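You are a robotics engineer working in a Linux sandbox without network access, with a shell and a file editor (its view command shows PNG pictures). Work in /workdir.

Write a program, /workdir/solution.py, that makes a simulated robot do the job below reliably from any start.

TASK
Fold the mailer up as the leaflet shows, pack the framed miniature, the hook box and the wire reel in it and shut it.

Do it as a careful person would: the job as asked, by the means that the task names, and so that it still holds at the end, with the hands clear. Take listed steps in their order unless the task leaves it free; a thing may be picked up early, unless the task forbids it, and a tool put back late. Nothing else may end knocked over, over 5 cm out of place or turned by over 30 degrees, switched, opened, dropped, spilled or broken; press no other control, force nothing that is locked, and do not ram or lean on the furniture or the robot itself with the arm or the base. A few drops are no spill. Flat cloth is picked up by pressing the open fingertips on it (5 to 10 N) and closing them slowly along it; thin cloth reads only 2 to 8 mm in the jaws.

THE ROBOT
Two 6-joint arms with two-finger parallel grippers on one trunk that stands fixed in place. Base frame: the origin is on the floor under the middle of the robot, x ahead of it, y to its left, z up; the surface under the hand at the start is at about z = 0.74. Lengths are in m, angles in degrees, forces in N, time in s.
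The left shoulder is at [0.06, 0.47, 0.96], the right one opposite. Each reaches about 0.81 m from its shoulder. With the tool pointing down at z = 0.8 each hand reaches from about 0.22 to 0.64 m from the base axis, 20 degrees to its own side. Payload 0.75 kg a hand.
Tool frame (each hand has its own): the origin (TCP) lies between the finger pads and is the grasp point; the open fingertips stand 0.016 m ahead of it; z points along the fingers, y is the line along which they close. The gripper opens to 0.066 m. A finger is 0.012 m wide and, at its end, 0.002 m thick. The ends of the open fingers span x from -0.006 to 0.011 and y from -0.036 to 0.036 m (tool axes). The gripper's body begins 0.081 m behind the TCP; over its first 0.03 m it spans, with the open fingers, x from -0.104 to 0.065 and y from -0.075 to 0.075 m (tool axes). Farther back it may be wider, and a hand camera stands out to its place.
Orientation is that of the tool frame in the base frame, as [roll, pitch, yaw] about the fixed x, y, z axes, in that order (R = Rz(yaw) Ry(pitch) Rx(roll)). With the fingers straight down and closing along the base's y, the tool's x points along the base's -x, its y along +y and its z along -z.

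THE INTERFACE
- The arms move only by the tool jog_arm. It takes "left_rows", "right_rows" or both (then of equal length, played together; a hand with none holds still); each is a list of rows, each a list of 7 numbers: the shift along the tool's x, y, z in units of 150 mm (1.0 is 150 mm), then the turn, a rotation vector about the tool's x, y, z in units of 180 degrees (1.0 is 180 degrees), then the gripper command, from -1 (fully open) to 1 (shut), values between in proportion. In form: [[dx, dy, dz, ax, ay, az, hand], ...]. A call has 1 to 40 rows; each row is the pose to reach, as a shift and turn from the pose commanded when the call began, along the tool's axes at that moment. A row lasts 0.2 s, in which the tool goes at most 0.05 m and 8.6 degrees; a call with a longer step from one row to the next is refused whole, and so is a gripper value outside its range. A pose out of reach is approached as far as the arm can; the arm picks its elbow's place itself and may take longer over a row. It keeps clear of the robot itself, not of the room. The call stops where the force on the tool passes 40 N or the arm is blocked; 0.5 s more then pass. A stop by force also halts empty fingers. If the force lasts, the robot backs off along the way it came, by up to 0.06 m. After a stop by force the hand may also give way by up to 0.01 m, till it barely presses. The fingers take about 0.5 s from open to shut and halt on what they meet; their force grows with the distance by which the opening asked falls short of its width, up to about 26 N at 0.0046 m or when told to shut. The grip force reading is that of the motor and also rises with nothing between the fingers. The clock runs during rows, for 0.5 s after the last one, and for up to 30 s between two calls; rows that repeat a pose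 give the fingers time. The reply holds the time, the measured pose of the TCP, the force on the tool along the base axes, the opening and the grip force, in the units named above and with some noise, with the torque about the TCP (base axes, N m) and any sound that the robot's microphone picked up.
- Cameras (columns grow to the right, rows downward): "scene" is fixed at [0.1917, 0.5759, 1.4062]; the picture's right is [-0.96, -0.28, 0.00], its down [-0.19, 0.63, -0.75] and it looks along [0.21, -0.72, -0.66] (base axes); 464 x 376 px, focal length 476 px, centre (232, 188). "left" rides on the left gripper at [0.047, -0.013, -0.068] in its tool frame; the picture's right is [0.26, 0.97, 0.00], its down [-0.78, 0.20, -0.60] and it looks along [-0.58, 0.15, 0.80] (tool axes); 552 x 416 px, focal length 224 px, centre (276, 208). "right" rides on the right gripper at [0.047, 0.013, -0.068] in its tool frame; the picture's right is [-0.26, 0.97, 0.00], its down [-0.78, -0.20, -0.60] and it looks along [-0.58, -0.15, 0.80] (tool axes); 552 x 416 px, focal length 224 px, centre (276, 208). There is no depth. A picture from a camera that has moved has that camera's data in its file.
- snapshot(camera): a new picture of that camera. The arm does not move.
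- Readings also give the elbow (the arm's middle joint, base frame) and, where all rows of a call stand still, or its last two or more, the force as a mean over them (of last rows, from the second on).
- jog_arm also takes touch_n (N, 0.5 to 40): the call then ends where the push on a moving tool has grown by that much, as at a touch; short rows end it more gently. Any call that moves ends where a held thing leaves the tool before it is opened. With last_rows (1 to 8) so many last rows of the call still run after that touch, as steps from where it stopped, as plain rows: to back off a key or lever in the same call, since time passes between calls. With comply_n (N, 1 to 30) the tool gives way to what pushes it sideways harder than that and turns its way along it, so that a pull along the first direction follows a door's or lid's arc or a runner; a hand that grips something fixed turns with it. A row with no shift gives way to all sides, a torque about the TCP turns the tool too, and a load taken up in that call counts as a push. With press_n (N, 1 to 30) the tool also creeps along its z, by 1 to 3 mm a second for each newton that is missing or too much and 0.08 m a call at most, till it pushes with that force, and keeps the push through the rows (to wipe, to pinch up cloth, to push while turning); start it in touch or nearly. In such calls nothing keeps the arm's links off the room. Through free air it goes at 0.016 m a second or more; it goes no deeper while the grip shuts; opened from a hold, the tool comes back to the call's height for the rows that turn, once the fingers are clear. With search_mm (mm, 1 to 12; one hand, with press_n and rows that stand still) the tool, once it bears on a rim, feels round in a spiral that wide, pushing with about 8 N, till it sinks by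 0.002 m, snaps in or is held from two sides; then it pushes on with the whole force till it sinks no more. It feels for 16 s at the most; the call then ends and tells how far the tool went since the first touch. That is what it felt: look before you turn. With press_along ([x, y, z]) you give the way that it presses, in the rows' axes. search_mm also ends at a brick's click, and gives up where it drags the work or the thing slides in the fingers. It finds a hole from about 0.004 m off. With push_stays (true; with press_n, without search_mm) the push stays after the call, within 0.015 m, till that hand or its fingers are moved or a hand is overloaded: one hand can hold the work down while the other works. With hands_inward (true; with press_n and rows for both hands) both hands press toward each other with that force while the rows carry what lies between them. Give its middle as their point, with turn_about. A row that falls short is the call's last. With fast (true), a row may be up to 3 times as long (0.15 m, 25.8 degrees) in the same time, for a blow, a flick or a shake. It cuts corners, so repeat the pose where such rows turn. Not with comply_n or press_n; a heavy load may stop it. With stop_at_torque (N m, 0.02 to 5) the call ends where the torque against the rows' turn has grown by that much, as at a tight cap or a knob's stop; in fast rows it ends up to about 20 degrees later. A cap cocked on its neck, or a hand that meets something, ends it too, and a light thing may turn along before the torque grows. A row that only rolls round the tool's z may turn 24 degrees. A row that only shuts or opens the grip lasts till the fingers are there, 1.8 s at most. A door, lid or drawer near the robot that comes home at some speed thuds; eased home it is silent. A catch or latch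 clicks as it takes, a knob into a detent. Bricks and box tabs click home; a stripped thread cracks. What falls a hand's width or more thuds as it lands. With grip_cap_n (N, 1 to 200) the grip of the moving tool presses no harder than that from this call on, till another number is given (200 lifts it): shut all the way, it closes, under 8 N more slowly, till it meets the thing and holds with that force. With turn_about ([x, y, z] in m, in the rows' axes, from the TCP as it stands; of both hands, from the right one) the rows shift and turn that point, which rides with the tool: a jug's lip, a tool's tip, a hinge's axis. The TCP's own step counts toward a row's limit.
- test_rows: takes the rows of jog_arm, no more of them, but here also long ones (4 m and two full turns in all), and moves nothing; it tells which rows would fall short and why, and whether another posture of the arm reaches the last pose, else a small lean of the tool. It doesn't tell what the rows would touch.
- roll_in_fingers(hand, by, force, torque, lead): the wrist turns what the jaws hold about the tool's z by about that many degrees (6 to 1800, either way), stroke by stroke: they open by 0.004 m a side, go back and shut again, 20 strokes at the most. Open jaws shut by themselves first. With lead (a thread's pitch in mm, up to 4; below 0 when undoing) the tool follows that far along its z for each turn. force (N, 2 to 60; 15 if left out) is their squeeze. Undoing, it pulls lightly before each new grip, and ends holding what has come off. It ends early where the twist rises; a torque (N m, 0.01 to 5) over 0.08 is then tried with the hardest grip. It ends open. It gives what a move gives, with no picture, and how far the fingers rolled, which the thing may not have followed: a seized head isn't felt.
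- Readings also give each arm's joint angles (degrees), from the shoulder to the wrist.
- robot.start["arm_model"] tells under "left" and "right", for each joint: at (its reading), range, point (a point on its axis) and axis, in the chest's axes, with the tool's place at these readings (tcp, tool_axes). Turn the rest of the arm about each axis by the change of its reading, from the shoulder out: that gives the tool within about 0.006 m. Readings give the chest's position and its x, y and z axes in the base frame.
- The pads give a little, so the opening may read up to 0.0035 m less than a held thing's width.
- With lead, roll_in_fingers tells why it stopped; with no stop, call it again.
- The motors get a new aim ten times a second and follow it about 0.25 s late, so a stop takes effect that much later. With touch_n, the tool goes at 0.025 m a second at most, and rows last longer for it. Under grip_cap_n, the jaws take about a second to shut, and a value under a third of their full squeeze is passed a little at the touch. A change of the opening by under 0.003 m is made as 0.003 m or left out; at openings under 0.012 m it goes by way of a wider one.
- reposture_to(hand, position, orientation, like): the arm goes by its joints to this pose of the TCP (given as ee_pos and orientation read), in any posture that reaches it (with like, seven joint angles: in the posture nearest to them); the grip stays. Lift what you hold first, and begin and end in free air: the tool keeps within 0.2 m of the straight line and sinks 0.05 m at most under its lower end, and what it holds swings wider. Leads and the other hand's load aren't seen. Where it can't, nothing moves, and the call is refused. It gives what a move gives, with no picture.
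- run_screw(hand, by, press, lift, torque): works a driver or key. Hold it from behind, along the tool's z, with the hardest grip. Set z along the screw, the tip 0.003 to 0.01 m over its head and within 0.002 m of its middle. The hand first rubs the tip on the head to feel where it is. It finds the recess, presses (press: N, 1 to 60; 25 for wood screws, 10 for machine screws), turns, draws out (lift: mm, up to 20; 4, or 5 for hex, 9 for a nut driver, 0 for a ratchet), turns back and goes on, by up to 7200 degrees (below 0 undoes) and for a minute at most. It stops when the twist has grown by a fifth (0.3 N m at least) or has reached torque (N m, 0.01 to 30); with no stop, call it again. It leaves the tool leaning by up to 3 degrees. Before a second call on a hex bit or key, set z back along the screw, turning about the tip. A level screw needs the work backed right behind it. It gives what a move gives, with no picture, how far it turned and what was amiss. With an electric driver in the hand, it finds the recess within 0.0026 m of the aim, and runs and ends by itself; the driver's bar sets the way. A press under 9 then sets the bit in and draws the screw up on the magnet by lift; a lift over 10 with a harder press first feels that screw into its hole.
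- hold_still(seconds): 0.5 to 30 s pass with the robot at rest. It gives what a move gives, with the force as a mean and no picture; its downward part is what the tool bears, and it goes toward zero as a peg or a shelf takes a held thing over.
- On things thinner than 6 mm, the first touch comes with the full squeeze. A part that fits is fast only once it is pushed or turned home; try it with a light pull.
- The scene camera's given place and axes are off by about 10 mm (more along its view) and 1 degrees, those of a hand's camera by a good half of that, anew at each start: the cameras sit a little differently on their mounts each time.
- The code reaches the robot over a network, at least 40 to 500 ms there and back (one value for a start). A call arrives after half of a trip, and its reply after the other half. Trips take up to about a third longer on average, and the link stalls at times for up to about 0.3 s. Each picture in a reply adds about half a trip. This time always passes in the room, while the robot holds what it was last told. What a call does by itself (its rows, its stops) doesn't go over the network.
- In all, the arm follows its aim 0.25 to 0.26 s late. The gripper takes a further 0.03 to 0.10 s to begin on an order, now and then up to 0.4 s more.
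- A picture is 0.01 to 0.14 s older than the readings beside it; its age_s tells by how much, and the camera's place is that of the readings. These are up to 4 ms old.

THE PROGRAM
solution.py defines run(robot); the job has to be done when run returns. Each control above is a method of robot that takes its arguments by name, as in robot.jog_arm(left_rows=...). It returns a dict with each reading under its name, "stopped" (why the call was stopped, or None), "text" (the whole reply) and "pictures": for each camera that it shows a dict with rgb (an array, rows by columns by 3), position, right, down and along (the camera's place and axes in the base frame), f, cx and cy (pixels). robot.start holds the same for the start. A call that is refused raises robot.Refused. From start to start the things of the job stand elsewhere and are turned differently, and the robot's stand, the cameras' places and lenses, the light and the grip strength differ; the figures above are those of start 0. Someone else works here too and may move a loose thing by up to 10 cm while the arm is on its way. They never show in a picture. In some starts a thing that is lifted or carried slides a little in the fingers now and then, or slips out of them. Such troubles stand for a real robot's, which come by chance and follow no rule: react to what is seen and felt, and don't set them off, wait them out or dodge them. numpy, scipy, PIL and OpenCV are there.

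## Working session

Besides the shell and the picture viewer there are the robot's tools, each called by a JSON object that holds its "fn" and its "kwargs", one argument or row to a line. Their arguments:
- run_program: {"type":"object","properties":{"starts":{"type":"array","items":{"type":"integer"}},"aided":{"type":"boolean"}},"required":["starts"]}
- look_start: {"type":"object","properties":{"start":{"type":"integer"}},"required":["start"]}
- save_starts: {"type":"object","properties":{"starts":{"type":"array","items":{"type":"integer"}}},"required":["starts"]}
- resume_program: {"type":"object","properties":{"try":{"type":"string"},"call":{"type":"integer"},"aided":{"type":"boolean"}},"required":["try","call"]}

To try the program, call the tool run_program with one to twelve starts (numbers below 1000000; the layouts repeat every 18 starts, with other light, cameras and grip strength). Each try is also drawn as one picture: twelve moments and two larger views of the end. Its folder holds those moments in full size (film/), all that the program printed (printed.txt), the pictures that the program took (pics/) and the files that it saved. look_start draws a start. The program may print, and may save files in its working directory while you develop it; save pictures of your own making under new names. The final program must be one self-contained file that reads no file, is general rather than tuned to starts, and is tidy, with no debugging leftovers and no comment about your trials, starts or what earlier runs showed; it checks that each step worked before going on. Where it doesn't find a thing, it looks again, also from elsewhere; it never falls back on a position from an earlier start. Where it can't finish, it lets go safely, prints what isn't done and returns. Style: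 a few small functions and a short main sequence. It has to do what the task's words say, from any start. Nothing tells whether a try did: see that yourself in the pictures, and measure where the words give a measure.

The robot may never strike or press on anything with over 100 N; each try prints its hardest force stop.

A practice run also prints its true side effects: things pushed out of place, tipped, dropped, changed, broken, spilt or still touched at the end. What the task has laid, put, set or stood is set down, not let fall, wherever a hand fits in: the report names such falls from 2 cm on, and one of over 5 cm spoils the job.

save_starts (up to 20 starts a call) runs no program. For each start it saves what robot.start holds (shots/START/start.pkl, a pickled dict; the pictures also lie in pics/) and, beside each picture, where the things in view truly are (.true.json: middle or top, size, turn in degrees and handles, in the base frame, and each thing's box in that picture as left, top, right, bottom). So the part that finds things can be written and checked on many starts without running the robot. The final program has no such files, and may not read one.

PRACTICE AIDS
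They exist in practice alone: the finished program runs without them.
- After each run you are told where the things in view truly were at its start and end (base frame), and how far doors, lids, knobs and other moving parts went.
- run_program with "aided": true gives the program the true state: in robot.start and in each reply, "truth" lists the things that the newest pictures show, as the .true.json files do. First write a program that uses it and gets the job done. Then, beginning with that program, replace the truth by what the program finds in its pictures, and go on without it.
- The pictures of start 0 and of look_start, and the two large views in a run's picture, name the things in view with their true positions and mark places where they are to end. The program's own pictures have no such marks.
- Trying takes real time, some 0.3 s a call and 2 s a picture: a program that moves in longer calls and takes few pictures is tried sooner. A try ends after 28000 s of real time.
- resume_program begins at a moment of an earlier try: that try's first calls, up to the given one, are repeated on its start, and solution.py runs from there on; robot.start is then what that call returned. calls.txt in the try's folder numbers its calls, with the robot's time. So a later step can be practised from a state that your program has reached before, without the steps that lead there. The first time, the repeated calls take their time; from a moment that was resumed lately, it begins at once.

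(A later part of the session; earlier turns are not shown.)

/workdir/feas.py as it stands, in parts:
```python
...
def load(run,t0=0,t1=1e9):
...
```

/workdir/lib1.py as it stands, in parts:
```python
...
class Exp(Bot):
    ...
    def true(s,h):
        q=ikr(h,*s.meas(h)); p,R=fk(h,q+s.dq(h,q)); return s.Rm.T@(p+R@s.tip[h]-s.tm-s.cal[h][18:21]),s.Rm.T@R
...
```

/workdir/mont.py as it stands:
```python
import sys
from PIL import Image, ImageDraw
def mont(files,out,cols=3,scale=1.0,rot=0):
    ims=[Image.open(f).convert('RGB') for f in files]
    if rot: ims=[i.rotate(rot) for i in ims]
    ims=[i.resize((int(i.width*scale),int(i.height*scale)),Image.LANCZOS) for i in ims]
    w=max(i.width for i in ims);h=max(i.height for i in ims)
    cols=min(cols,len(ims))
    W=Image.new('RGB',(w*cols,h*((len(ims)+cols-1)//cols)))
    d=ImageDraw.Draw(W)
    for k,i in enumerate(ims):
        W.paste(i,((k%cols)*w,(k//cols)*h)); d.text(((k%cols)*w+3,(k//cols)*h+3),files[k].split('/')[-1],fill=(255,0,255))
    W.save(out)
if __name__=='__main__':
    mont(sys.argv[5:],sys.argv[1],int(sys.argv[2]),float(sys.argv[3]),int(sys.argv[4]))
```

```bash
cd /workdir; for f in model.py vis.py tips.py calib0.py calib3.py clr.py an4.py; do echo "#### $f"; cat $f; done; python3 an4.py
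```

```text
#### model.py
TABLE=0.74; CARD=0.003
def _mirror(half): return half+[(x,-y) for x,y in half[::-1]]
def _panels():
    """name: (parent, point on the hinge, hinge axis, outline), in mm in the flat blank; x toward the lid, y to the left"""
    P={'base':(None,(0,0),(0,0),_mirror([(-54,103.2),(54,103.2)])),
       'front':('base',(-54,0),(0,1),_mirror([(-116.5,100),(-54,100)])),
       'back':('base',(54,0),(0,-1),_mirror([(54,100),(117.6,100)])),
       'lid':('back',(117.6,0),(0,-1),_mirror([(117.6,92),(222,92)])),
       'tuck':('lid',(222,0),(0,-1),_mirror([(222,89),(261,89),(270,86.6),(276.6,80),(279,71)]))}
    for side,s in (('L',1),('R',-1)):
        ear=[(56,100),(56,144),(60,148),(100,148),(113,124),(114.5,100)]
        for name,parent,y,pts in (
            ('outer','base',103.2,[(-54.5,103.2),(-54.5,166.3),(54.5,166.3),(54.5,103.2)]),
            ('top','outer'+side,166.3,[(-51,166.3),(-51,173.2),(51,173.2),(51,166.3)]),
            ('inner','top'+side,173.2,[(-51,173.2),(-48,234),(48,234),(51,173.2)]),
            ('fear','front',100,[(-x,y) for x,y in ear]),('bear','back',100,ear),
            ('wing','lid',92,[(118,92),(122,105),(130,117),(145,132),(165,146),(196,146),(214,92)])):
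            P[name+side]=(parent,(0,s*y),(s,0),[(x,s*y) for x,y in pts])
    out={}
    for n,(parent,at,axis,pts) in P.items():
        q=np.array(pts,float)/1000
        if np.sum(q[:,0]*np.roll(q[:,1],-1)-q[:,1]*np.roll(q[:,0],-1))<0: q=q[::-1]
        out[n]=(parent,np.array([*at,0])/1000,np.array([*axis,0.]),np.c_[q,np.zeros(len(q))])
    return out
PANELS=_panels()
def frames(ang):
    F={}
    for n,(parent,at,axis,_) in PANELS.items():
        if parent is None: F[n]=(np.eye(3),np.zeros(3)); continue
        R=cv2.Rodrigues(axis*np.radians(ang.get(n,0.)))[0]; Rp,tp=F[parent]
        F[n]=(Rp@R,tp+Rp@(at-R@at))
    return F
#### vis.py
def _edge_points():
    out={}
    for n,(_,_,_,q) in PANELS.items():
        pts,tan=[],[]
        for a,b in zip(q,np.roll(q,-1,0)):
            L=np.linalg.norm(b-a); k=max(1,int(round(L/0.005)))
            for i in range(k): pts.append(a+(b-a)*(i+.5)/k); tan.append((b-a)/L)
        out[n]=np.array(pts),np.array(tan)
    return out
EDGES=_edge_points()
def cast(F,eye,d):
    """depth (in units of d) and panel number of the first panel that each ray meets"""
    best=np.full(len(d),np.inf); who=np.full(len(d),-1)
    for k,(n,(R,t)) in enumerate(F.items()):
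        o=R.T@(eye-t); dl=d@R; q=PANELS[n][3]
        s=-o[2]/np.where(abs(dl[:,2])<1e-9,1e-9,dl[:,2]); h=o[:2]+s[:,None]*dl[:,:2]
        e=np.roll(q,-1,0)-q; nrm=np.c_[e[:,1],-e[:,0]]
        hit=(s>0)&(s<best)&np.all(h@nrm.T<=np.sum(q[:,:2]*nrm,1),1)
        best[hit]=s[hit]; who[hit]=k
    return best,who
def project(pic,Rc,c,P):
    q=(P-c)@Rc; z=np.maximum(q[:,2:],1e-3)
    return q[:,:2]/z*pic['f']+[pic['cx']-.5,pic['cy']-.5]
def rays(pic,Rc,uv):
    return np.c_[(uv-[pic['cx']-.5,pic['cy']-.5])/pic['f'],np.ones(len(uv))]@Rc.T
def outline(pic,Rc,c,ang):
    """visible outline points against the background: panel, local point, pixel, outward normal"""
    F=frames(ang); names,loc,P,T,N,O=[],[],[],[],[],[]
    for k,(n,(R,t)) in enumerate(F.items()):
        p,tan=EDGES[n]; names+=[k]*len(p); loc.append(p); P.append(p@R.T+t); T.append(tan@R.T); N.append(np.tile(R[:,2],(len(p),1)))
    names=np.array(names); loc,P,T,N=map(np.vstack,(loc,P,T,N))
    uv=project(pic,Rc,c,P); tn=project(pic,Rc,c,P+T*1e-3)-uv; tn/=np.linalg.norm(tn,axis=1,keepdims=True)+1e-12
    nrm=np.c_[tn[:,1],-tn[:,0]]
    nrm*=np.sign(np.sum(nrm*(project(pic,Rc,c,P+np.cross(T,N)*1e-3)-uv),1))[:,None]
    side=np.sign(np.sum(nrm*(project(pic,Rc,c,P+N*1e-3)-uv),1))*CARD/2
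    loc=loc.copy(); loc[:,2]=side; P=P+N*side[:,None]; uv=project(pic,Rc,c,P)
    h,w=pic['rgb'].shape[:2]
    ok=((P-c)@Rc[:,2]>0.03)&(uv[:,0]>3)&(uv[:,0]<w-4)&(uv[:,1]>3)&(uv[:,1]<h-4)
    for off in (1.5,4): ok&=cast(F,c,rays(pic,Rc,uv+off*nrm))[1]<0
    return names[ok],loc[ok],P[ok],uv[ok],nrm[ok]
def find_edges(pic,uv,nrm,reach):
    """offset along each normal to the nearest step from card to table, and whether there is one"""
    s=np.arange(-reach-3,reach+3.01,0.5); tan=np.c_[-nrm[:,1],nrm[:,0]]
    img=pic['rgb'].astype('f4'); prof=0
    for a in (-1,0,1):
        q=(uv+a*tan)[:,None]+s[None,:,None]*nrm[:,None]
        prof=prof+cv2.remap(img,q[...,0].astype('f4'),q[...,1].astype('f4'),cv2.INTER_LINEAR,borderMode=cv2.BORDER_REPLICATE)/3
    k=prof[...,0]-prof[...,1]; hue=k/(prof[...,0]+prof[...,1]+10)
    g=(k[:,3:-9]+k[:,4:-8]+k[:,5:-7]-k[:,7:-5]-k[:,8:-4]-k[:,9:-3])/3
    good=(hue[:,:-12]-hue[:,12:]>0.08)&(prof[:,:-12,0]>1.15*prof[:,12:,0])&(prof[:,12:,1]>0.93*prof[:,12:,0])&(prof[:,12:,1]>0.25*prof[:,:-12,1])
    peak=np.zeros_like(good); peak[:,1:-1]=(g[:,1:-1]>=g[:,:-2])&(g[:,1:-1]>g[:,2:])
    sc=np.where(good&peak&(g>5),g/(1+(s[6:-6]/reach)**2),0); i=np.clip(sc.argmax(1),1,g.shape[1]-2); r=np.arange(len(uv))
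    a,b,cc=g[r,i-1],g[r,i],g[r,i+1]
    return s[6:-6][i]+0.25*(a-cc)/np.minimum(a-2*b+cc,-1e-6),sc.max(1)>0
#### tips.py
def tip_corners(img):
    """the four corners of the open fingertips in a hand camera's picture (left finger first, upper corner first)"""
    g=cv2.GaussianBlur(img.astype('f4').mean(2),(0,0),0.7)
    dark=(g<0.5*(np.percentile(g[100:300],10)+np.percentile(g[100:300],60))).astype('u1')
    lab=cv2.connectedComponents(cv2.morphologyEx(dark,cv2.MORPH_OPEN,np.ones((3,3))))[1]
    out=[]
    for s in (1,-1):
        cols=slice(0,120) if s>0 else slice(-120,None)
        k=np.bincount(lab[200:380,cols].ravel())[1:].argmax()+1
        c=max(cv2.findContours((lab==k).astype('u1'),cv2.RETR_EXTERNAL,cv2.CHAIN_APPROX_NONE)[0],key=len)[:,0].astype(float)
        if s<0: c=c[::-1]
        i=np.argmax(s*c[:,0]*0.6-c[:,1]*0.8); c=np.roll(c,70-i,0)[:140]
        a,b=c[70],c[20]; d=c[20:70]-a; j=20+np.argmax(abs(d[:,0]*(b-a)[1]-d[:,1]*(b-a)[0]))
        lines=[]
        for seg in (c[75:115],c[j+3:67],c[max(0,j-40):j-3]):
            t=unit(seg[-1]-seg[0]); n=np.array([-t[1],t[0]]); w=np.arange(-4,4.1,0.25)
            q=(seg[:,None]+w[None,:,None]*n).astype('f4'); pr=cv2.remap(g,q[...,0],q[...,1],cv2.INTER_LINEAR)
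            dd=abs(np.diff(pr,axis=1)); dd=np.maximum(dd-0.3*dd.max(1,keepdims=True),0)
            p=seg+((dd@(w[1:]-0.125))/dd.sum(1))[:,None]*n
            vx,vy,x0,y0=cv2.fitLine(p.astype('f4'),cv2.DIST_HUBER,0,.01,.01).ravel(); lines.append(np.cross([x0,y0,1],[x0+vx,y0+vy,1]))
        for l in (lines[0],lines[2]): p=np.cross(l,lines[1]); out.append(p[:2]/p[2])
    return np.array(out)
def unit(v): v=np.array(v,float); return v/np.linalg.norm(v)
#### calib0.py
exec(open('/workdir/lib0.py').read()); exec(open('/workdir/kin.py').read()); exec(open('/workdir/model.py').read()); exec(open('/workdir/vis.py').read())
from scipy.optimize import least_squares
import sys
def fitcam(pic,Rc,c,ang={},reaches=(30,30,20,20,12,12,6,4,3,3)):
    for reach in reaches:
        nm,loc,P,uv,nrm=outline(pic,Rc,c,ang)
        d,ok=find_edges(pic,uv,nrm,reach)
        if ok.sum()<30: return None
        P,tg,nr=P[ok],(uv+d[:,None]*nrm)[ok],nrm[ok]
        def res(x): return np.r_[np.sum((project(pic,Rc@Rot.from_rotvec(x[:3]).as_matrix(),c+x[3:6],P)-tg)*nr,1)+x[6], x[3:6]*(reach*30),x[6]*reach]
        s=least_squares(res,np.zeros(7),loss='cauchy',f_scale=reach/6,x_scale=[.01]*3+[.003]*3+[1])
        Rc=Rc@Rot.from_rotvec(s.x[:3]).as_matrix(); c=c+s.x[3:6]
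    r=s.fun[:-4]
    return Rc,c,(len(uv),int((abs(r)<1).sum()),np.sqrt(np.mean(r[abs(r)<1]**2)),s.x[6]),(nm[ok],loc[ok],r,nr,P)
def truepose(T):
    pts={'mailer':(0,0),'mailer back wall':(85.8,0),'mailer front wall':(-85.2,0)}
    for sd,s in (('left',1),('right',-1)):
        for n,(x,y) in {'back ear':(84.2,123.8),'front ear':(-84.1,123.8),'inner wall':(0,204.15),'lid wing':(169.8,115.1),'outer wall':(0,135),'wall top':(0,169.8)}.items(): pts[f'mailer {sd} {n}']=(x,s*y)
    A=np.array([pts[n] for n in pts if n in T])/1000; B=np.array([T[n]['centre'][:2] for n in pts if n in T])
    a,b=A-A.mean(0),B-B.mean(0); th=np.arctan2(np.sum(a[:,0]*b[:,1]-a[:,1]*b[:,0]),np.sum(a*b))
    R=rot(Z,np.degrees(th)); return R,np.r_[B.mean(0)-R[:2,:2]@A.mean(0),0.7415]
def draw(pic,Rc,c,ang,scale=1):
    im=cv2.resize(pic['rgb'],None,fx=scale,fy=scale,interpolation=cv2.INTER_CUBIC)
    nm,loc,P,uv,nrm=outline(pic,Rc,c,ang)
    for u in uv: cv2.circle(im,tuple(int(round(v)) for v in (u+.5)*scale-.5),1,(255,0,0),-1)
    return im
if __name__=='__main__':
  for run in sys.argv[1:]:
    log,T,am=pickle.load(open(f'runs/{run}/log.pkl','rb'))
    Rm,tm=truepose(T); out=[]; ims=[]
    for h,pic,rd,cmd in log:
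        Rc0=Rm.T@np.c_[pic['right'],pic['down'],pic['along']]; Rc0=Rot.from_matrix(Rc0).as_matrix(); c0=Rm.T@(pic['position']-tm)
        r=fitcam(pic,Rc0,c0)
        if r is None: print('none'); continue
        Rc,c,q,det=r
        Rt=Rm.T@rpy(rd[h+'_orientation']); pt=Rm.T@(np.array(rd[h+'_ee_pos'])-tm)
        dR=Rc@Rc0.T; tip=c+dR@(pt-c0)
        print(h,'n',q[:2],'rms %.2f bias %.2f'%q[2:],'dTCP(tool)',(Rt.T@(tip-pt)*1000).round(1),'dR(tool)',np.degrees(Rt.T@Rot.from_matrix(dR).as_rotvec()).round(1))
        out.append((h,pic,rd,cmd,Rm@Rc,Rm@c+tm,q,det)); ims.append(draw(pic,Rc,c,{}))
    pickle.dump((out,am,Rm,tm),open(f'runs/{run}/fit.pkl','wb'))
#### calib3.py
exec(open('/workdir/calib0.py').read().split("if __name__")[0]); exec(open('/workdir/tips.py').read())
import json
from PIL import Image
TIPS=np.array([[8,-33,16],[-2.2,-33,16],[8,33,16],[-2.2,33,16]])/1000
def loadpic(f):
    p={k:np.array(v) if isinstance(v,list) else v for k,v in json.load(open(f[:-4]+'.json')).items()}; p['rgb']=np.array(Image.open(f).convert('RGB')); return p
def campose(h,x,o):
    q,tau,Rtc,ptc=o
    dq=x[:6].copy(); dq[1:]+=x[13:18]*tau[1:]
    p,R=fk(h,q+dq)
    return R@Rot.from_rotvec(x[9:12]).as_matrix()@Rtc,p+R@(ptc+x[6:9])
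def obs(h,pic,Rtc,ptc):
    Rt=Rot.from_matrix(np.c_[pic['right'],pic['down'],pic['along']]).as_matrix()@Rtc.T; q=ikr(h,pic['position']-Rt@ptc,Rt); return (q,loads(h,q),Rtc,ptc)
if __name__=='__main__':
  res=pickle.load(open('cal.pkl','rb')); s_='CAL={\n'
  for run in sys.argv[1:]:
    out,AM,Rm,tm=pickle.load(open(f'runs/{run}/fit.pkl','rb'))
    for h in ('left','right'):
        D=[o for o in out if o[0]==h]; x,Rtc,ptc,pic=res[run,h,1]; x=np.r_[x[:18],0,0,0]
        C=tip_corners(np.mean([o[1]['rgb'] for o in D],0))
        O=[obs(h,d[1],Rtc,ptc) for d in D]
        for reach in (5,3,3):
            E=[]
            for d,o in zip(D,O):
                Rc,c=campose(h,x,o)
                nm,loc,P,uv,nrm=outline(d[1],Rm.T@Rc,Rm.T@(c-tm),{}); dd,ok=find_edges(d[1],uv,nrm,reach)
                E.append((P[ok]@Rm.T+tm,(uv+dd[:,None]*nrm)[ok],nrm[ok]))
            def f(x):
                r=[np.sum((project(d[1],*campose(h,x,o),P+x[18:21])-tg)*nr,1)+x[12] for d,o,(P,tg,nr) in zip(D,O,E)]
                t=(project(pic,Rot.from_rotvec(x[9:12]).as_matrix()@Rtc,ptc+x[6:9],TIPS)-C).ravel()
                return np.concatenate(r+[x[13:18]*100,x[18:]*3000,np.tile(t,20)])
            s=least_squares(f,x,loss='soft_l1',f_scale=1,x_scale=0.01,max_nfev=8); x=s.x
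        print(run,h,'rms %.2f'%np.sqrt(np.mean(s.fun**2)),'off',np.degrees(x[:6]).round(1),'cam',(x[6:9]*1e3).round(1),np.degrees(x[9:12]).round(1),x[12].round(2),np.degrees(x[13:18]).round(2),x[18:]*1000,s.fun[-8:].round(1))
        res[run,h,3]=(x,Rtc,ptc,pic); s_+=f'({int(run.split("start")[1])},{h!r}):{np.round(x,5).tolist()},\n'
  pickle.dump(res,open('cal.pkl','wb')); open('cal.py','w').write(s_+'}\n')
  for f,dy in (('009',0.002),('016',-.004),('021',-.004)):
    pic=loadpic(f'runs/007_start2/pics/{f}_left.png')
    for m in (1,3):
      x,Rtc,ptc,_=res['004_start2','left',m]; Rc,c=campose('left',x,obs('left',pic,Rtc,ptc)); Rc=Rm.T@Rc; c=Rm.T@(c-tm)
      R2,c2,q,_=fitcam(pic,Rc,c,{},(15,10,6,4,3))
      tipc=(Rot.from_rotvec(x[9:12]).as_matrix()@Rtc).T@(np.array([.003,.033,.016])-ptc-x[6:9])
      print(f,m,q,'pred',(c+Rc@tipc)*1000+[0,0,1.5],'seen',(c2+R2@tipc)*1000+[0,0,1.5])
#### clr.py
"""offline clearance checks; mailer frame, mm"""
import numpy as np, cv2
for f in ('lib0.py','kin.py','model.py'): exec(open(f).read())
exec(open('lib1.py').read().split('class Exp')[0])
from scipy.spatial import cKDTree
from functools import lru_cache
LAY=[(.347,-.091,-1),(.355,-.106,-20),(.348,-.009,4),(.351,-.139,3),(.361,-.108,20),(.289,-.073,11),(.343,-.057,-28),(.305,-.096,19),(.345,-.097,18),(.323,-.084,3),(.311,-.074,-22),(.376,.04,-10),(.364,.034,-5),(.373,-.07,-22),(.412,-.097,-39),(.335,-.147,3),(.339,-.097,10),(.344,-.122,1)]
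def V(*a): return np.array(a,float)
def pol(r,a): return r*np.cos(np.radians(a)),r*np.sin(np.radians(a))
def loft(secs,st=4.):
    P=[]
    for (d0,*a),(d1,*b) in zip(secs,secs[1:]):
        for t in np.linspace(0,1,int(np.ceil((d1-d0)/st))+1):
            x0,x1,y0,y1=np.array(a)*(1-t)+np.array(b)*t; d=d0+(d1-d0)*t
            xs=np.linspace(x0,x1,int(abs(x1-x0)/st)+2); ys=np.linspace(y0,y1,int(abs(y1-y0)/st)+2)
            for i,x in enumerate(xs):
                for j,y in enumerate(ys):
                    if t in (0,1) or i in (0,len(xs)-1) or j in (0,len(ys)-1): P.append((x,y,16-d))
    return np.array(P)
@lru_cache(None)
def hand(h,w):
    H={}; w=w/2
    for n,s in (('f+',1),('f-',-1)):
        P=loft([(0,-2,8,w,w+2),(30,-15,19,w+1,w+19),(58,-28,29,w+4,w+29),(65,-23,23,w+4,w+29),(85,-23,23,w+6,w+30)],3.)*[1,s,1]
        H['tip'+n[1]]=P[P[:,2]>6]; H[n]=P[P[:,2]<=6]
    c=-13 if h=='left' else 13
    H['rail']=loft([(85,-25,25,-76,76),(109,-25,25,-76,76)]); H['cam']=loft([(82,40,68,c-11,c+11),(105,25,68,c-11,c+11)])
    H['motor']=loft([(109,-43,20,-22,22),(150,-43,20,-24,24),(235,-40,35,-38,38)],6.); H['brk']=loft([(112,-104,-43,-22,22),(152,-104,-43,-22,22)],5.)
    return H
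def pts(h,p,R,w,tip=(3,0,16),lay=None):
    o=np.array(p,float)-R@np.array(tip,float); H={n:P@R.T+o for n,P in hand(h,round(w)).items()}
    if lay is not None:
        Rm,tm=rot(Z,lay[2]),V(lay[0],lay[1],TABLE); q=ikr(h,Rm@o/1000+tm,Rm@R)
        el=Rm.T@(SHOULDER[h]+UPPER*(_rz(q[0])@_ry(q[1]+KINK))[:,2]-tm)*1000; wr=o-R[:,2]*199.7
        a=unit(el-wr); u=unit(np.cross(a,Z+.01)); v=np.cross(a,u)
        H['fore']=np.array([wr+(el-wr)*t+33*(np.cos(f)*u+np.sin(f)*v) for t in np.linspace(0,1,30) for f in np.linspace(0,6.28,16)])
    return H
def joints(h,p,R,lay,tip=(3,0,16)):
    Rm,tm=rot(Z,lay[2]),V(lay[0],lay[1],TABLE); o=np.array(p,float)-R@np.array(tip,float)
    q=np.degrees(ikr(h,Rm@o/1000+tm,Rm@R)); q[1]+=max(0,np.linalg.norm(Rm@o/1000+tm-HAND*(Rm@R)[:,2]-SHOULDER[h])-0.6059)*1000
    return q
def jmargin(q): return min(70-q[1],(q[2]-2)/2 if q[1]<70 else 99,126-q[4],q[4]-5,175-abs(q[5]),175-abs(q[3]))
def pdist(P,name,F):
    R,t=F[name]; L=(P-[0,0,1.5]-t*1000)@R; Q=PANELS[name][3][:,:2]*1000; E=np.roll(Q,-1,0)-Q
    D=L[:,None,:2]-Q; s=np.clip((D*E).sum(2)/(E*E).sum(1),0,1); de=np.linalg.norm(D-s[...,None]*E,axis=2).min(1)
    ins=((E[:,0]*D[...,1]-E[:,1]*D[...,0])>=-8*np.linalg.norm(E,axis=1)*(name[:4]=='wing')*0).all(1)
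    return np.hypot(np.where(ins,0,de),np.maximum(abs(L[:,2])-1.5,0))
def clear(H,ang,skip=(),other=None,notip=False):
    F=frames(ang); out=[]
    for n,P in H.items():
        if notip and n[:3]=='tip': continue
        if n[:3]!='tip': out.append((P[:,2].min(),n,'table'))
        for m in PANELS:
            if m in skip or (n[:3],m) in skip: continue
            out.append((pdist(P,m,F).min(),n,m))
        if other is not None:
            for k,Q in other.items(): out.append((cKDTree(Q).query(P[::2],distance_upper_bound=80)[0].min(),n,'other '+k))
    return sorted(out)
def show(o,k=3): return '; '.join(f'{a}-{b} {d:.0f}' for d,a,b in o[:k])
def draw(Hs,ang,fn='v/a.png',sc=1.1,views=((0,1),(1,2),(0,2))):
    F=frames(ang); T=[]
    for a,b in views:
        im=np.full((480,420,3),255,'u1'); f=lambda P:np.int32(np.c_[210+P[:,a]*sc*(-1 if a==1 else 1),(240 if b==1 else 440)-P[:,b]*sc])
        for H,c in zip(Hs,((200,120,0),(0,0,220),(0,150,0),(150,0,150))):
            for P in H.values(): cv2.polylines(im,[cv2.convexHull(f(P))],True,c,1,cv2.LINE_AA)
        for n,(R,t) in F.items(): cv2.polylines(im,[f((PANELS[n][3]@R.T+t)*1000+[0,0,1.5])],True,(0,0,0),1,cv2.LINE_AA)
        T.append(im)
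    cv2.imwrite(fn,np.hstack(T))
def shifted(l,x=0.36):
    d=max(0,x-l[0])/np.cos(np.radians(l[2])); return (l[0]+d*np.cos(np.radians(l[2])),l[1]+d*np.sin(np.radians(l[2])),l[2])
LAY2=[shifted(l) for l in LAY]
def orient(az,el,spin):
    R=aim(dirn(az,el),Y); return R@rot(Z,spin)
def thin(H,k=4): return {n:P[::k] for n,P in H.items()}
def best(h,f,x0,lo,hi,angs,w=0,other=None,lays=None,skip=('base',),n=400,seed=0,tip=(3,0,16)):
    """f(x)->(p,R); maximises the least of clearance and joint margin"""
    rs=np.random.RandomState(seed); lo,hi=V(*lo),V(*hi); lays=lays or LAY2
    def score(x):
        p,R=f(x); H=thin(pts(h,p,R,w,tip)); o=sorted(sum([[c for c in clear(H,a,skip=skip,notip=True,other=other) if not(c[1][0]=='f' and c[2]=='table')] for a in angs],[]))
        jm=[jmargin(joints(h,p,R,l,tip)) for l in lays]; return min(o[0][0],min(jm)*3+6),o,jm
    x=V(*x0); s=score(x)
    for i in range(n):
        y=np.clip(x+rs.randn(len(x))*(hi-lo)*0.2*(1-i/n)**1.5*(rs.rand(len(x))<.6),lo,hi); t=score(y)
        if t[0]>s[0]: x,s=y,t
    print(x.round().astype(int),round(s[0],1),show(s[1]),'| joints',np.round(s[2]).astype(int).tolist()); return x
#### an4.py
exec(open('lib0.py').read())
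import json,glob
for s in range(18):
    T={}
    for f in glob.glob(f'shots/{s}/pics/*.true.json'):
        for t in json.load(open(f))['things']: T[t['name']]=t
    m=T['mailer']; c=np.array(m['centre']); R=rot(Z,m['yaw']+90)
    print(s,c[:2],int(m['yaw']+90),*[f"{n[:6]} {(R.T@(T[n]['centre']-c)*1000)[:2].round().astype(int)} {int(T[n]['yaw']-m['yaw']-90)}" for n in T if not n.startswith('mailer')])
0 [ 0.347 -0.091] -1 framed [154 299] 33 hook b [ 211 -218] -147 wire r [ 122 -204] 96
1 [ 0.355 -0.106] -20 framed [116 424] 122 hook b [ 261 -157] 76 wire r [  79 -304] 52
2 [ 0.348 -0.009] 4 framed [197 237] 56 hook b [  42 -346] -48 wire r [ 150 -320] -114
3 [ 0.351 -0.139] 3 framed [148 356] 67 hook b [ -23 -323] 2 wire r [ -98 -263] 123
4 [ 0.361 -0.108] 20 framed [244 333] 140 hook b [ 118 -324] 29 wire r [ -12 -295] 68
5 [ 0.289 -0.073] 11 framed [188 297] -34 hook b [ 252 -299] -108 wire r [ 110 -232] 106
6 [ 0.343 -0.057] -28 framed [-26 405] 104 hook b [ 309 -215] 197 wire r [332 -78] -71
7 [ 0.305 -0.096] 19 framed [281 379] -119 hook b [ -16 -317] 74 wire r [ 159 -263] 8
8 [ 0.345 -0.097] 18 framed [252 243] -56 hook b [ -85 -339] 14 wire r [ 115 -231] 5
9 [ 0.323 -0.084] 3 framed [103 309] 170 hook b [ 251 -240] 36 wire r [ 166 -222] -114
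10 [ 0.311 -0.074] -22 framed [108 366] -80 hook b [ 229 -190] -142 wire r [ 148 -252] -47
11 [0.376 0.04 ] -10 framed [139 266] -80 hook b [ 101 -330] 55 wire r [   9 -368] 0
12 [0.364 0.034] -5 framed [108 261] -127 hook b [ 102 -454] 135 wire r [  58 -304] -73
13 [ 0.373 -0.07 ] -22 framed [ 79 350] 154 hook b [ 121 -201] 116 wire r [  16 -314] -114
14 [ 0.412 -0.097] -39 framed [  0 466] 114 hook b [ 215 -278] 149 wire r [ 305 -129] 106
15 [ 0.335 -0.147] 3 framed [160 231] -124 hook b [  37 -282] 165 wire r [ 144 -226] -75
16 [ 0.339 -0.097] 10 framed [314 306] -16 hook b [ 143 -224] 101 wire r [ 229 -318] -162
17 [ 0.344 -0.122] 1 framed [108 413] 121 hook b [ 331 -279] -21 wire r [ 298 -180] -64
```

```bash
cd /workdir; cat > an6.py <<'E'
import json,glob,numpy as np
for s in range(18):
    T={}
    for f in glob.glob(f'shots/{s}/pics/*.true.json'):
        for t in json.load(open(f))['things']: T[t['name']]=t
    o=[]
    for n,sd in (('framed miniature',1),('hook box',-1),('wire reel',-1)):
        if n not in T: o.append(n+' unseen'); continue
        c=np.array(T[n]['centre'][:2])*1000; d=c-[60,470*sd]
        o.append(f"{n[:4]} {c.round().astype(int)} r{np.linalg.norm(d):.0f} rel{(T[n]['yaw']-np.degrees(np.arctan2(d[1],d[0]))+90)%180-90:.0f}")
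    print(s,*o,sep=' | ')
print(json.dumps([t for t in T.values() if not t['name'].startswith('mailer ')]))
E
python3 an6.py; ls -la --time-style=full-iso runs/004_start0 runs/004_start2 runs/015_start2 runs/015_start21 | cut -c30-
```

```text
0 | fram [506 205] r519 rel63 | hook [ 554 -313] r518 rel14 | wire [ 465 -297] r440 rel72
1 | fram [609 253] r590 rel-56 | hook [ 546 -343] r502 rel41 | wire [ 325 -419] r270 rel21
2 | fram [528 241] r521 rel86 | hook [ 414 -351] r373 rel-63 | wire [ 520 -318] r484 rel52
3 | fram [480 224] r487 rel-80 | hook [ 345 -463] r285 rel4 | wire [ 267 -407] r216 rel-71
4 | fram [476 288] r454 rel4 | hook [ 583 -372] r532 rel38 | wire [ 451 -389] r399 rel76
5 | fram [417 254] r417 rel8 | hook [ 593 -318] r554 rel67 | wire [ 441 -280] r426 rel-90
6 | fram [510 313] r477 rel-85 | hook [ 515 -392] r462 rel-21 | wire [ 599 -282] r571 rel62
7 | fram [447 354] r404 rel-83 | hook [ 393 -401] r340 rel81 | wire [ 541 -293] r513 rel7
8 | fram [510 212] r519 rel-8 | hook [ 369 -446] r310 rel28 | wire [ 526 -281] r503 rel1
9 | fram [410 230] r424 rel27 | hook [ 586 -311] r550 rel22 | wire [ 500 -297] r473 rel48
10 | fram [548 225] r546 rel-75 | hook [ 452 -336] r414 rel-3 | wire [ 354 -363] r313 rel-89
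11 | fram [559 278] r535 rel-69 | hook [ 418 -303] r395 rel20 | wire [ 321 -324] r299 rel-39
12 | fram [494 285] r472 rel71 | hook [ 426 -427] r369 rel-57 | wire [ 395 -274] r388 rel72
13 | fram [577 225] r572 rel-23 | hook [ 410 -302] r388 rel68 | wire [ 270 -367] r234 rel18
14 | fram [705 265] r677 rel-87 | hook [ 404 -448] r345 rel-74 | wire [ 568 -389] r514 rel58
15 | fram [483  92] r567 rel-79 | hook [ 387 -427] r330 rel-19 | wire [ 491 -365] r444 rel-86
16 | fram [595 259] r575 rel16 | hook [ 519 -293] r492 rel90 | wire [ 620 -370] r569 rel18
17 | fram [445 293] r424 rel-33 | hook [ 680 -395] r625 rel-27 | wire [ 645 -297] r610 rel-79
[{"name": "mailer", "centre": [0.344, -0.122, 0.741], "size": [0.206, 0.108, 0.003], "yaw": -89.0, "tilt": 0, "foot_top_z": [0.74, 0.743], "box": [49, 0, 244, 104]}, {"name": "framed miniature", "centre": [0.445, 0.293, 0.748], "size": [0.084, 0.058, 0.016], "yaw": 122.0, "tilt": 0, "foot_top_z": [0.74, 0.756], "box": [388, 173, 425, 196]}, {"name": "hook box", "centre": [0.68, -0.395, 0.748], "size": [0.055, 0.038, 0.017], "yaw": -20.0, "tilt": 0, "foot_top_z": [0.74, 0.757]}, {"name": "wire reel", "centre": [0.645, -0.297, 0.748], "size": [0.044, 0.044, 0.017], "yaw": -63.0, "tilt": 0, "foot_top_z": [0.74, 0.757], "box": [26, 194, 55, 209]}]


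 4096 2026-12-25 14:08:09.619472842 +0000 .
 4096 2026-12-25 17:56:50.628051571 +0000 ..
 1216 1970-01-01 00:00:00.000000000 +0000 calls.txt
 4096 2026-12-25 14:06:49.923469481 +0000 film
01256 1970-01-01 00:00:00.000000000 +0000 film.png
54066 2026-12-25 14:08:09.659472844 +0000 fit.pkl
20718 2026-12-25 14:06:41.227469114 +0000 log.pkl
 4096 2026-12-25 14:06:41.188211266 +0000 pics
    0 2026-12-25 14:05:14.091782140 +0000 printed.txt
 4534 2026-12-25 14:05:13.794152367 +0000 solution.py



 4096 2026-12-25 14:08:39.579474106 +0000 .
 4096 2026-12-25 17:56:50.628051571 +0000 ..
 1253 1970-01-01 00:00:00.000000000 +0000 calls.txt
 4096 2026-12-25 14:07:03.303470045 +0000 film
37897 1970-01-01 00:00:00.000000000 +0000 film.png
46538 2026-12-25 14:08:39.619474107 +0000 fit.pkl
20709 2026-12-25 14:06:55.423469713 +0000 log.pkl
 4096 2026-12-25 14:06:55.405466695 +0000 pics
   61 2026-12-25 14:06:28.854373084 +0000 printed.txt
 4534 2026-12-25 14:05:13.278911059 +0000 solution.py



4096 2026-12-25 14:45:01.875566151 +0000 .
4096 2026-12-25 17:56:50.628051571 +0000 ..
1691 1970-01-01 00:00:00.000000000 +0000 calls.txt
4096 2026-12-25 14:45:01.859566151 +0000 film
4869 1970-01-01 00:00:00.000000000 +0000 film.png
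1422 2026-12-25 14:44:54.069529782 +0000 log.pkl
4096 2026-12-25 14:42:22.226124565 +0000 pics
   0 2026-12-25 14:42:22.211839415 +0000 printed.txt
5670 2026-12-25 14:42:21.897537190 +0000 solution.py



4096 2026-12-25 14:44:35.743565049 +0000 .
4096 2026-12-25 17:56:50.628051571 +0000 ..
1679 1970-01-01 00:00:00.000000000 +0000 calls.txt
4096 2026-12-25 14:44:35.707565048 +0000 film
0927 1970-01-01 00:00:00.000000000 +0000 film.png
1422 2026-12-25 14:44:27.788848064 +0000 log.pkl
4096 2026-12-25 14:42:22.336040033 +0000 pics
   0 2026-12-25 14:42:22.321159983 +0000 printed.txt
5670 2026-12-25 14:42:22.006302837 +0000 solution.py
```

View /workdir/start0/pics/000_scene.png

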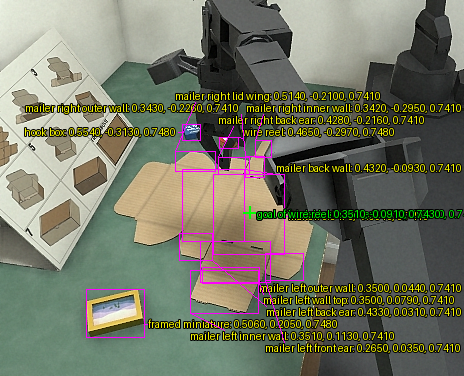

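```bash
cd /workdir; cat ops.py | cut -c1-260 | head -150; cat e4.py | cut -c1-220
```

```text
NAME={1:'left',-1:'right'}; LR={1:'L',-1:'R'}
MID=np.array([0.003,0,0.016])
def ang(b,n): return b.known.get(n,np.nan)
def hold(b,s,p=(-2,10),az=75,el=65,F=17,up=120,y=Y):
    b.stage='hold'; b.refit(); h=NAME[s]; b.tip[h]=MID; R=aim(dirn(-az*s,el),y); p=V(p[0],p[1]*s,3)
    b.mv1(h,[(p+Z*up,R,1),(p+Z*12,R)],free=True); b.mv1(h,[(p,R),(p,R,1,(0,0,-F))],step=5)
def away(b,s,to=(-30,200,170)):
    b.stage='away'; h=NAME[s]; b.tip[h]=MID; p,R=b.local(h,b.A[h].goal)
    b.mv1(h,[(p,R),(V(p[0],p[1],130),R),(V(*to)*[1,s,1],aim(dirn(-75*s,65),Y),-1)],free=(2,))
    e=b.at(h)-b.local(h,b.A[h].goal)[0]
    if np.linalg.norm(e)>3: print('   resync',h,e.round()); b.resync(h)
class Flap:
    """a flap lying flat: hinge point H, outward direction u; the hand closes along c (= +-u)"""
    def __init__(s,b,side,H,u,c):
        b.refit(); s.b,s.h,s.H,s.u,s.c=b,NAME[side],V(*H,0),V(*u,0),V(*c,0); b.tip[s.h]=MID+[0,0.033*(s.u@s.c),0]
    def at(s,r,z): return s.H+s.u*r+Z*z
    def R(s,el): return aim(-s.u*np.cos(np.radians(el))-Z*np.sin(np.radians(el)),s.c)
    def lift(s,r,F=7,top=40,dwell=3):
        b,h,P,R=s.b,s.h,s.at,s.R(75); b.stage='lift'
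        b.mv1(h,[(P(r+6,100),R,-1),(P(r+6,8),R)],free=True)
        b.mv1(h,[(P(r+6,0),R),(P(r+5,0),R,-1,(0,0,-4)),(P(r,0),R,-1,-s.u*F-4*Z)],step=3)
        b.mv1(h,[(P(*pol(r,a)),R,-1,s.H-P(*pol(F,a))) for a in (top/4,top*5/8,top)],step=4); b.wait(dwell); b.say('lifted',[h])
        R2=s.R(58); y,z=pol(r,top)
        b.mv1(h,[(P(y+6,z),R),(P(r+10,15),R2),(P(r+8,1),R2)],step=6,tag='rest')
        b.mv1(h,[(P(r-8,1),R2)],step=4)
    def arc(s,r,a):
        y,z=pol(r,a); n=pol(1.5,a-90); w=np.interp(a,[70,110],[66,30]); R=s.R(np.interp(a,[45,100],[58,90]))
        return s.at(y+n[0],1.5+z+n[1])+R[:,1]*(s.u@s.c)*(33-w/2),R,gripcmd(w)
    def fold(s,r,top,dwell=6):
        b,h=s.b,s.h; b.stage='fold'
        b.mv1(h,[s.arc(r,a) for a in np.linspace(15,top,10)],step=8); b.wait(dwell); b.say('folded',[h])
        b.mv1(h,[s.arc(r,a) for a in np.linspace(top,top*0.5,6)[1:]]+[(s.arc(r,top*0.5)[0]+Z*40,None)],step=10,tag='rest')
def fold_ear(b,s,x,top=158):
    f=Flap(b,s,(x,100*s),(0,s),(0,1)); f.lift(48); f.fold(36,top)
def ear_pose(s,e,a,t,up=0):
    R=rot(Y,t)@DOWN; u,z=pol(45,a+38); return V(e*(54+u),100*s,1.5+z)-R[:,2]*up,R
def raise_wall(b,s,e,a0,a1,t0,dwell=5,keep=False):
    h=NAME[s]; b.tip[h]=np.array([0.003,0,0.008]); b.refit(); b.stage='wall'
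    P=lambda a,up=0:ear_pose(s,e,a,t0-e*(a-a0),up)
    b.mv1(h,[(*P(a0,60),gripcmd(36)),P(a0)],step=12); b.mv1(h,[(*P(a0),gripcmd(10))]); b.mv1(h,[(*P(a0),1)])
    b.mv1(h,[P(a) for a in np.linspace(a0,a1,8)[1:]],step=6); b.wait(dwell); b.say('wall',[h])
    if keep: return
    b.mv1(h,[P(a) for a in np.linspace(a1,a1*.6,4)[1:]],step=6)
    b.mv1(h,[(*P(a1*.6),gripcmd(30))]); b.mv1(h,[P(a1*.6,60)],tag='wall rest')
def shift(b,s,d,F=6):
    h=NAME[s]; b.stage='shift'; p,R=b.local(h,b.A[h].goal)
    b.mv1(h,[(p,R,1,(0,0,-F)),(p+V(*d,0),R,1,V(*unit(d)*F*0.5,-F)),(p+V(*d,0),R,1,(0,0,-F))],step=6,tag='shift'); b.refit()

def pinch(b,s,a,t):
    h=NAME[s]; b.tip[h]=np.array([0.003,0,0.008]); b.refit(); b.stage='pinch'; P=lambda up=0:ear_pose(s,1,a,t,up)
    b.mv1(h,[(*P(60),gripcmd(36)),P()],step=12); b.mv1(h,[(*P(),gripcmd(10))]); b.mv1(h,[(*P(),1)])
def up(b,s,z=130):
    h=NAME[s]; p,R=b.local(h,b.A[h].goal); b.mv1(h,[(p,R),(V(p[0],p[1],z),R)])
def reverse_fold(b,top=62):
    pinch(b,-1,0,15); up(b,1)
    hold(b,1,(-95,45),az=90,el=75,y=-Y); b.stage='swing'
    p0,R0=ear_pose(-1,1,0,15); c=V(-54,0,1.5); P=lambda t:(c+rot(Y,-t)@(p0-c),rot(Y,-t)@R0)
    b.mv(R=[P(t) for t in np.linspace(0,top,9)[1:]],step=8); b.wait(5); b.say('swung')
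    b.mv(R=[P(t) for t in np.linspace(top,top*.5,5)[1:]],step=8,tag='half')
    p,R=b.local('left',b.A['left'].goal); b.mv(L=[(p,R),(p+(-20,40,110),R)])
    b.mv(R=[P(t) for t in np.linspace(top*.5,0,5)[1:]],step=8,tag='flat')
    b.mv(R=[(p0,R0,gripcmd(30))]); b.mv(R=[ear_pose(-1,1,0,15,60)])
def front_wall(b,top=157):
    f=Flap(b,-1,(-54,-50),(-1,0),(-1,0)); b.stage='front'; a0=ang(b,'front')
    def arc(a):
        y,z=pol(50,a); n=pol(1.5,a-90); w=np.interp(a,[60,100],[66,30]); R=rot(X,np.interp(a,[60,120],[0,20]))@f.R(np.interp(a,[60,110],[76,90]))
        return f.at(y+n[0],1.5+z+n[1])+R[:,1]*(33-w/2),R,gripcmd(w)
    p,R,_=arc(a0-14)
    b.mv(R=[(p+(-10,0,90),R,-1),(p+(-10,0,3),R)]); b.mv(R=[arc(a) for a in np.linspace(a0-14,top,12)],step=8); b.wait(6); b.say('over')
    b.mv(R=[arc(a) for a in np.linspace(top,75,6)[1:]]+[(arc(75)[0]+Z*40,None)],step=10,tag='rest')

def front_ear(b,s,top=158):
    h=NAME[s]; b.tip[h]=MID; b.refit(); b.stage='front ear'; R=aim(dirn(-75*s,82),Y)
    def P(a,z=36):
        u,v=V(*pol(34,a))+pol(12,a-90); return V(-62+v,s*(100+u),z),R,1
    b.mv1(h,[P(-15,120),P(-15)],free=True); b.mv1(h,[P(a) for a in np.linspace(0,top,12)],step=8); b.wait(6); b.say('ear',[h])
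    b.mv1(h,[P(a) for a in np.linspace(top,75,6)[1:]]+[P(75,120)],step=10,tag='rest')
def chain(o,T,c,co=45):
    """contact points (outward, up) on the inner wall, c from its hinge, and on the outer wall"""
    e=lambda r,a:V(*pol(r,a)); H=V(103.2,1.5)
    return H+e(63.1,o)+e(6.9,o+T*.52)+e(c,o+T)+e(1.5,o+T-90),H+e(co,o)+e(1.5,o-90)
def side_R(s,tilt,lean=0): return rot(Y,-lean)@aim(dirn(-90*s,90-tilt),Y)
def side_lift(b,s,x=-2,top=62,F=6):
    h=NAME[s]; f=Flap(b,s,(x,169*s),(0,s),(0,1)); P,R,r=f.at,f.R(75),65; b.stage='side lift'
    b.mv1(h,[(P(r+6,100),R,-1),(P(r+6,8),R)],free=True)
    b.mv1(h,[(P(r+6,0),R),(P(r+5,0),R,-1,(0,0,-4)),(P(r,0),R,-1,-f.u*F-4*Z)],step=3)
    b.mv1(h,[(P(*pol(r-a/30,a)),R,-1,f.H-P(*pol(F,a))) for a in np.linspace(0,top,6)[1:]],step=4); b.wait(3); b.say('lifted',[h])
    b.mv1(h,[(P(*pol(r+8,a)),R) for a in (top,top*.6,top*.3)]+[(P(r+8,3),f.R(60))],step=6,tag='rest')
def side_up(b,s,x=-2):
    h=NAME[s]; b.refit(); b.stage='side up'
    Q=lambda y,z,tilt,lean:(V(x,y*s,z),side_R(s,tilt,lean),-1)
    W=[(222,8,30,0),(208,27,28,0),(188,46,25,0),(150,68,16,8),(115,84,8,21),(82,82,4,24)]
    b.mv1(h,[Q(*w) for w in W],step=8)
    b.wait(4); b.say('up',[h]); b.mv1(h,[Q(*w) for w in W[-2:2:-1]]+[Q(175,95,5,20),Q(180,140,0,20)],step=10,tag='rest')
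def side_roll(b,s,x=-2,n=99):
    h=NAME[s]; b.tip[h]=MID; b.refit(); b.stage='roll'; R=side_R(s,0,24)
    P=lambda y,z,w:(V(x,(y+w/2)*s,z),R,gripcmd(w))
    W=[(185,130,66),(180,80,66),(100,82,66),(75,72,66),(68,55,60),(74,38,42),(82,27,28),(90,22,17),(94,20,11)]
    b.mv1(h,[P(*w) for w in W[:2]])
    for w in W[2:n]: b.mv1(h,[P(*w)],step=6,tag=str(w))

def grip_front(b,s,a=80,y=55,F=10):
    h=NAME[s]; b.tip[h]=np.array([0.003,0,0.008]); b.refit(); b.stage='grip front'
    R=rot(Y,a-90)@aim(dirn(-90*s,72),X*s); x,z=pol(48,a); p=V(-54-x,y*s,z+1.5)
    b.mv1(h,[(p-R[:,2]*80,R,gripcmd(40)),(p,R)],free=True,step=15); b.mv1(h,[(p,R,gripcmd(10))]); b.mv1(h,[(p,R,1)]); b.mv1(h,[(p,R,1,(0,0,-F))],tag='gripped')
def ungrip(b,s,d=80):
    h=NAME[s]; p,R=b.local(h,b.A[h].goal); b.mv1(h,[(p,R)]); b.mv1(h,[(p,R,gripcmd(36))]); b.mv1(h,[(p-R[:,2]*d,R)],step=15)
def knee(b,s,x=-2,F=(5,12)):
    h=NAME[s]; b.tip[h]=MID; b.refit(); b.stage='knee'; R=rot(Y,-18)@aim(dirn(-90*s,85),X*s)
    P=lambda y,z,f=(0,0):(V(x,y*s,z),R,1,V(0,-f[0]*s,-f[1]))
    b.mv1(h,[P(185,130),P(175,55)],free=True)
    b.mv1(h,[P(*w) for w in ((106,77),(103,73),(102,68,(4,6)),(100,66.5,(8,10)),(99,66.5,(10,14)),(99,66.5,(10,19)))],step=4,tag='press')
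    b.wait(5); b.say('knee',[h]); b.mv1(h,[P(100,72),P(135,80),P(175,75),P(185,130)],step=12,tag='rest')
def roll2(b,s,x=-2):
    h=NAME[s]; b.tip[h]=MID; b.refit(); b.stage='roll'
    def P(y,z,w,tilt):
        R=side_R(s,tilt,24); return V(x,y*s,z)-R[:,1]*s*w/2,R,gripcmd(w)
    b.mv1(h,[P(240,110,66,20),P(235,46,66,20)],free=True)
    for w in [(177,54,66,20),(137,50,66,20),(120,50,56,20),(104,51,46,20),(104,43,40,14),(104,32,36,6),(105,18,34,0),(105,19,26,0),(105,21,18,0),(105,22,12,0),(105,22,4,0),(105,22,11,0),(105,17,11,0)]:
        b.mv1(h,[P(*w)],step=6,tag=str(w))
def tabpos(b,s):
    o,t,i=[b.known.get(n+LR[s],0) for n in ('outer','top','inner')]
    print(f'        angles {o:.1f} {t:.1f} {i:.1f} tab {(V(103.2,1.5)+pol(63.1,o)+pol(6.9,o+t)+pol(63.8,o+t+i)).round(1)} grip {b.last[NAME[s]+"_grasp_force"]}')
def under(b,s):
    h=NAME[s]; b.refit(); Q=lambda y,z:(V(-2,y*s,z),side_R(s,30),-1); b.tip[h]=MID+[0,0.033*s,0]; b.mv1(h,[Q(245,100),Q(243,3)],free=True)
def roll3(b,s,x=-2):
    h=NAME[s]; b.tip[h]=MID; b.refit(); b.stage='roll'
    def P(y,z,w,tilt):
        R=side_R(s,tilt,24); return V(x,y*s,z)-R[:,1]*s*w/2,R,gripcmd(w)
    b.mv1(h,[P(240,110,66,20),P(235,46,66,20)],free=True)
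    b.mv1(h,[P(*w) for w in [(177,54,66,20),(137,50,66,20),(120,50,56,20),(104,51,46,20),(104,43,40,14),(104,32,36,6),(105,20,34,0)]],step=6,tag='in'); tabpos(b,s)
    b.refit()
    C=lambda y,z,f=(0,0,0):(V(x,y*s,z),side_R(s,0,24),None,f)
    for w,y,z in ((25,91,21),(17,95,24)):
        b.mv1(h,[C(y,z)],step=4); b.jaw(h,w)
    b.mv1(h,[C(98.5,32)],step=4); b.jaw(h,0,tag='cap',grip_cap_n=9); tabpos(b,s)
    b.mv1(h,[C(99.7,32)])
    for z,cap in ((29,8),(26,6),(23,4),(20,3)):
        b.mv1(h,[C(99.7,z,(0,0,-1.5*cap))],step=2,tag='slide',grip_cap_n=cap); tabpos(b,s)
    b.jaw(h,0,grip_cap_n=200); b.mv1(h,[C(99.7,b.at(h)[2],(0,0,-10))],tag='tight'); tabpos(b,s)
def seat(b,s,F=14,x=-2):
    h=NAME[s]; b.tip[h]=MID; b.refit(); b.stage='seat'; R=rot(Y,-18)@aim(dirn(-90*s,75),X*s)
    P=lambda z,f=0:(V(x,99.5*s,z),R,1,V(0,0,-f))
    b.mv1(h,[P(120),P(76)],free=True); b.mv1(h,[P(67),P(66,F)],step=4,tag='seat'); tabpos(b,s); b.wait(4); b.say('w',[h]); tabpos(b,s)
def side_wall(b,s):
    under(b,s); side_up(b,s); knee(b,s); roll3(b,s)
def run(robot):
    b=Exp(robot,2,(0.348,-0.009,4.0))
    b.tip['left']=np.array([0.003,0.033,0.016]); b.tip['right']=np.array([0.003,-0.033,0.016])
    b.snap('scene')
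    H=(('left',1),('right',-1))
    for x,y0,L,els,pre in ((-80,100,48,(65,50),10),(80,100,48,(75,35),10),(180,92,54,(60,60),7)):
        S={h:aim(dirn(-90*s,e),Y) for (h,s),e in zip(H,els)}
        m=b.M(); off={h:np.zeros(3) for h,s in H}
        def go(r,a,dz=0,tag=''):
            P={h:m+np.array([x,s*(y0+r*np.cos(np.radians(a))),r*np.sin(np.radians(a))+dz]) for h,s in H}
            b.mv(L=[(P['left']+off['left'],S['left'],-1)],R=[(P['right']+off['right'],S['right'],-1)],tag=tag); return P
        go(L+10,0,70); P=go(L+5,0,7)
        for h,s in H: off[h]+=P[h]-b.at(h)
        go(L+5,0,-2,'down')
        for h,s in H: off[h][:2]=0
        go(L-pre,0,-1,'push')
        for a,dz in ((0,2),(0,5),(10,5),(20,5),(40,4),(60,3)): go(L-pre,a,dz,f'a{a},{dz}')
        b.snap('scene')
        go(L+20,40,0,'rel')
        go(L+20,40,40)
    b.snap('scene')
```

```bash
cd /workdir; sed -n '/^def run/,$p' runs/004_start0/solution.py | cut -c1-220; cat > an7.py <<'E'
import json,glob,numpy as np,cv2
rows={}
for s in range(18):
    for n in ('framed miniature','hook box','wire reel'):
        best=None
        for f in glob.glob(f'shots/{s}/pics/*.true.json'):
            for t in json.load(open(f))['things']:
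                if t['name']==n and 'box' in t:
                    b=t['box']; a=(b[2]-b[0])*(b[3]-b[1])
                    if best is None or a>best[0]: best=(a,b,f.replace('.true.json','.png'))
        im=np.zeros((100,100,3),'u1')
        if best:
            b=best[1]; I=cv2.imread(best[2]); c=((b[0]+b[2])/2,(b[1]+b[3])/2); w=int(max(b[2]-b[0],b[3]-b[1])*1.4)
            im=cv2.resize(cv2.getRectSubPix(I,(w,w),c),(100,100),interpolation=cv2.INTER_CUBIC)
        rows.setdefault((s//9,n),[]).append(im)
cv2.imwrite('v/a.png',np.vstack([np.hstack(r) for k,r in sorted(rows.items(),key=lambda x:(x[0][1],x[0][0]))]))
E
python3 an7.py; python3 mont.py v/b.png 6 0.45 0 shots/{0,1,5,6,7,11,14,15,17}/pics/*_left.png shots/{0,1,5,6,7,11,14,15,17}/pics/*_right.png
```

```text
def run(robot):
    b=Bot(robot); log=[]
    T={t['name']:t for t in robot.start['truth']}
    c=np.array(T['mailer']['centre'])
    def snap(h):
        r=robot.snapshot(camera=h)
        log.append((h,r['pictures'][h],{k:v for k,v in b.last.items() if k!='pictures'},b.cmd[h]))
    rng=np.random.default_rng(1)
    for h,s,o in (('left',1,'right'),('right',-1,'left')):
        b.rep(o,[0.32,-s*0.42,1.02],DOWN)
        n=0
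        while n<16:
            yaw=rng.uniform(-100,100)-s*30; 
            tilt=rng.uniform(0,45); az=rng.uniform(-110,110)
            e=c-SHOULDER[h]; e[2]=0; e/=np.linalg.norm(e)
            R=rot(np.cross(rot(Z,az)@e,Z),tilt)@rot(Z,yaw)@DOWN
            d=rng.uniform(0.16,0.30)
            look=R@np.array([-0.30,0.05*s,0.95]); 
            if look[2]>-0.55: continue
            cam=c+[0.03,0.03*s,0]+rng.normal(0,0.02,3)*[1,1,0]-look*d
            p=cam-R@np.array([0.047,-0.013*s,-0.068])
            q=ik(h,p,R)
            if q is None or q[1]>64 or q[2]<14 or abs(q[3])>120 or not 20<q[4]<115 or abs(q[5])>150 or p[2]<0.81 or p[0]<0.25 or (p-0.12*R[:,2])[0]<0.27: continue
            n+=1
            r=b.go(**{h:[(p,R)]*2})
            if 'reach' in r['text'] or r['stopped']:
                print('fail',q); b.rep(h,p,R)
            snap(h)
    pickle.dump((log,T,robot.start['arm_model']),open('log.pkl','wb'))
```

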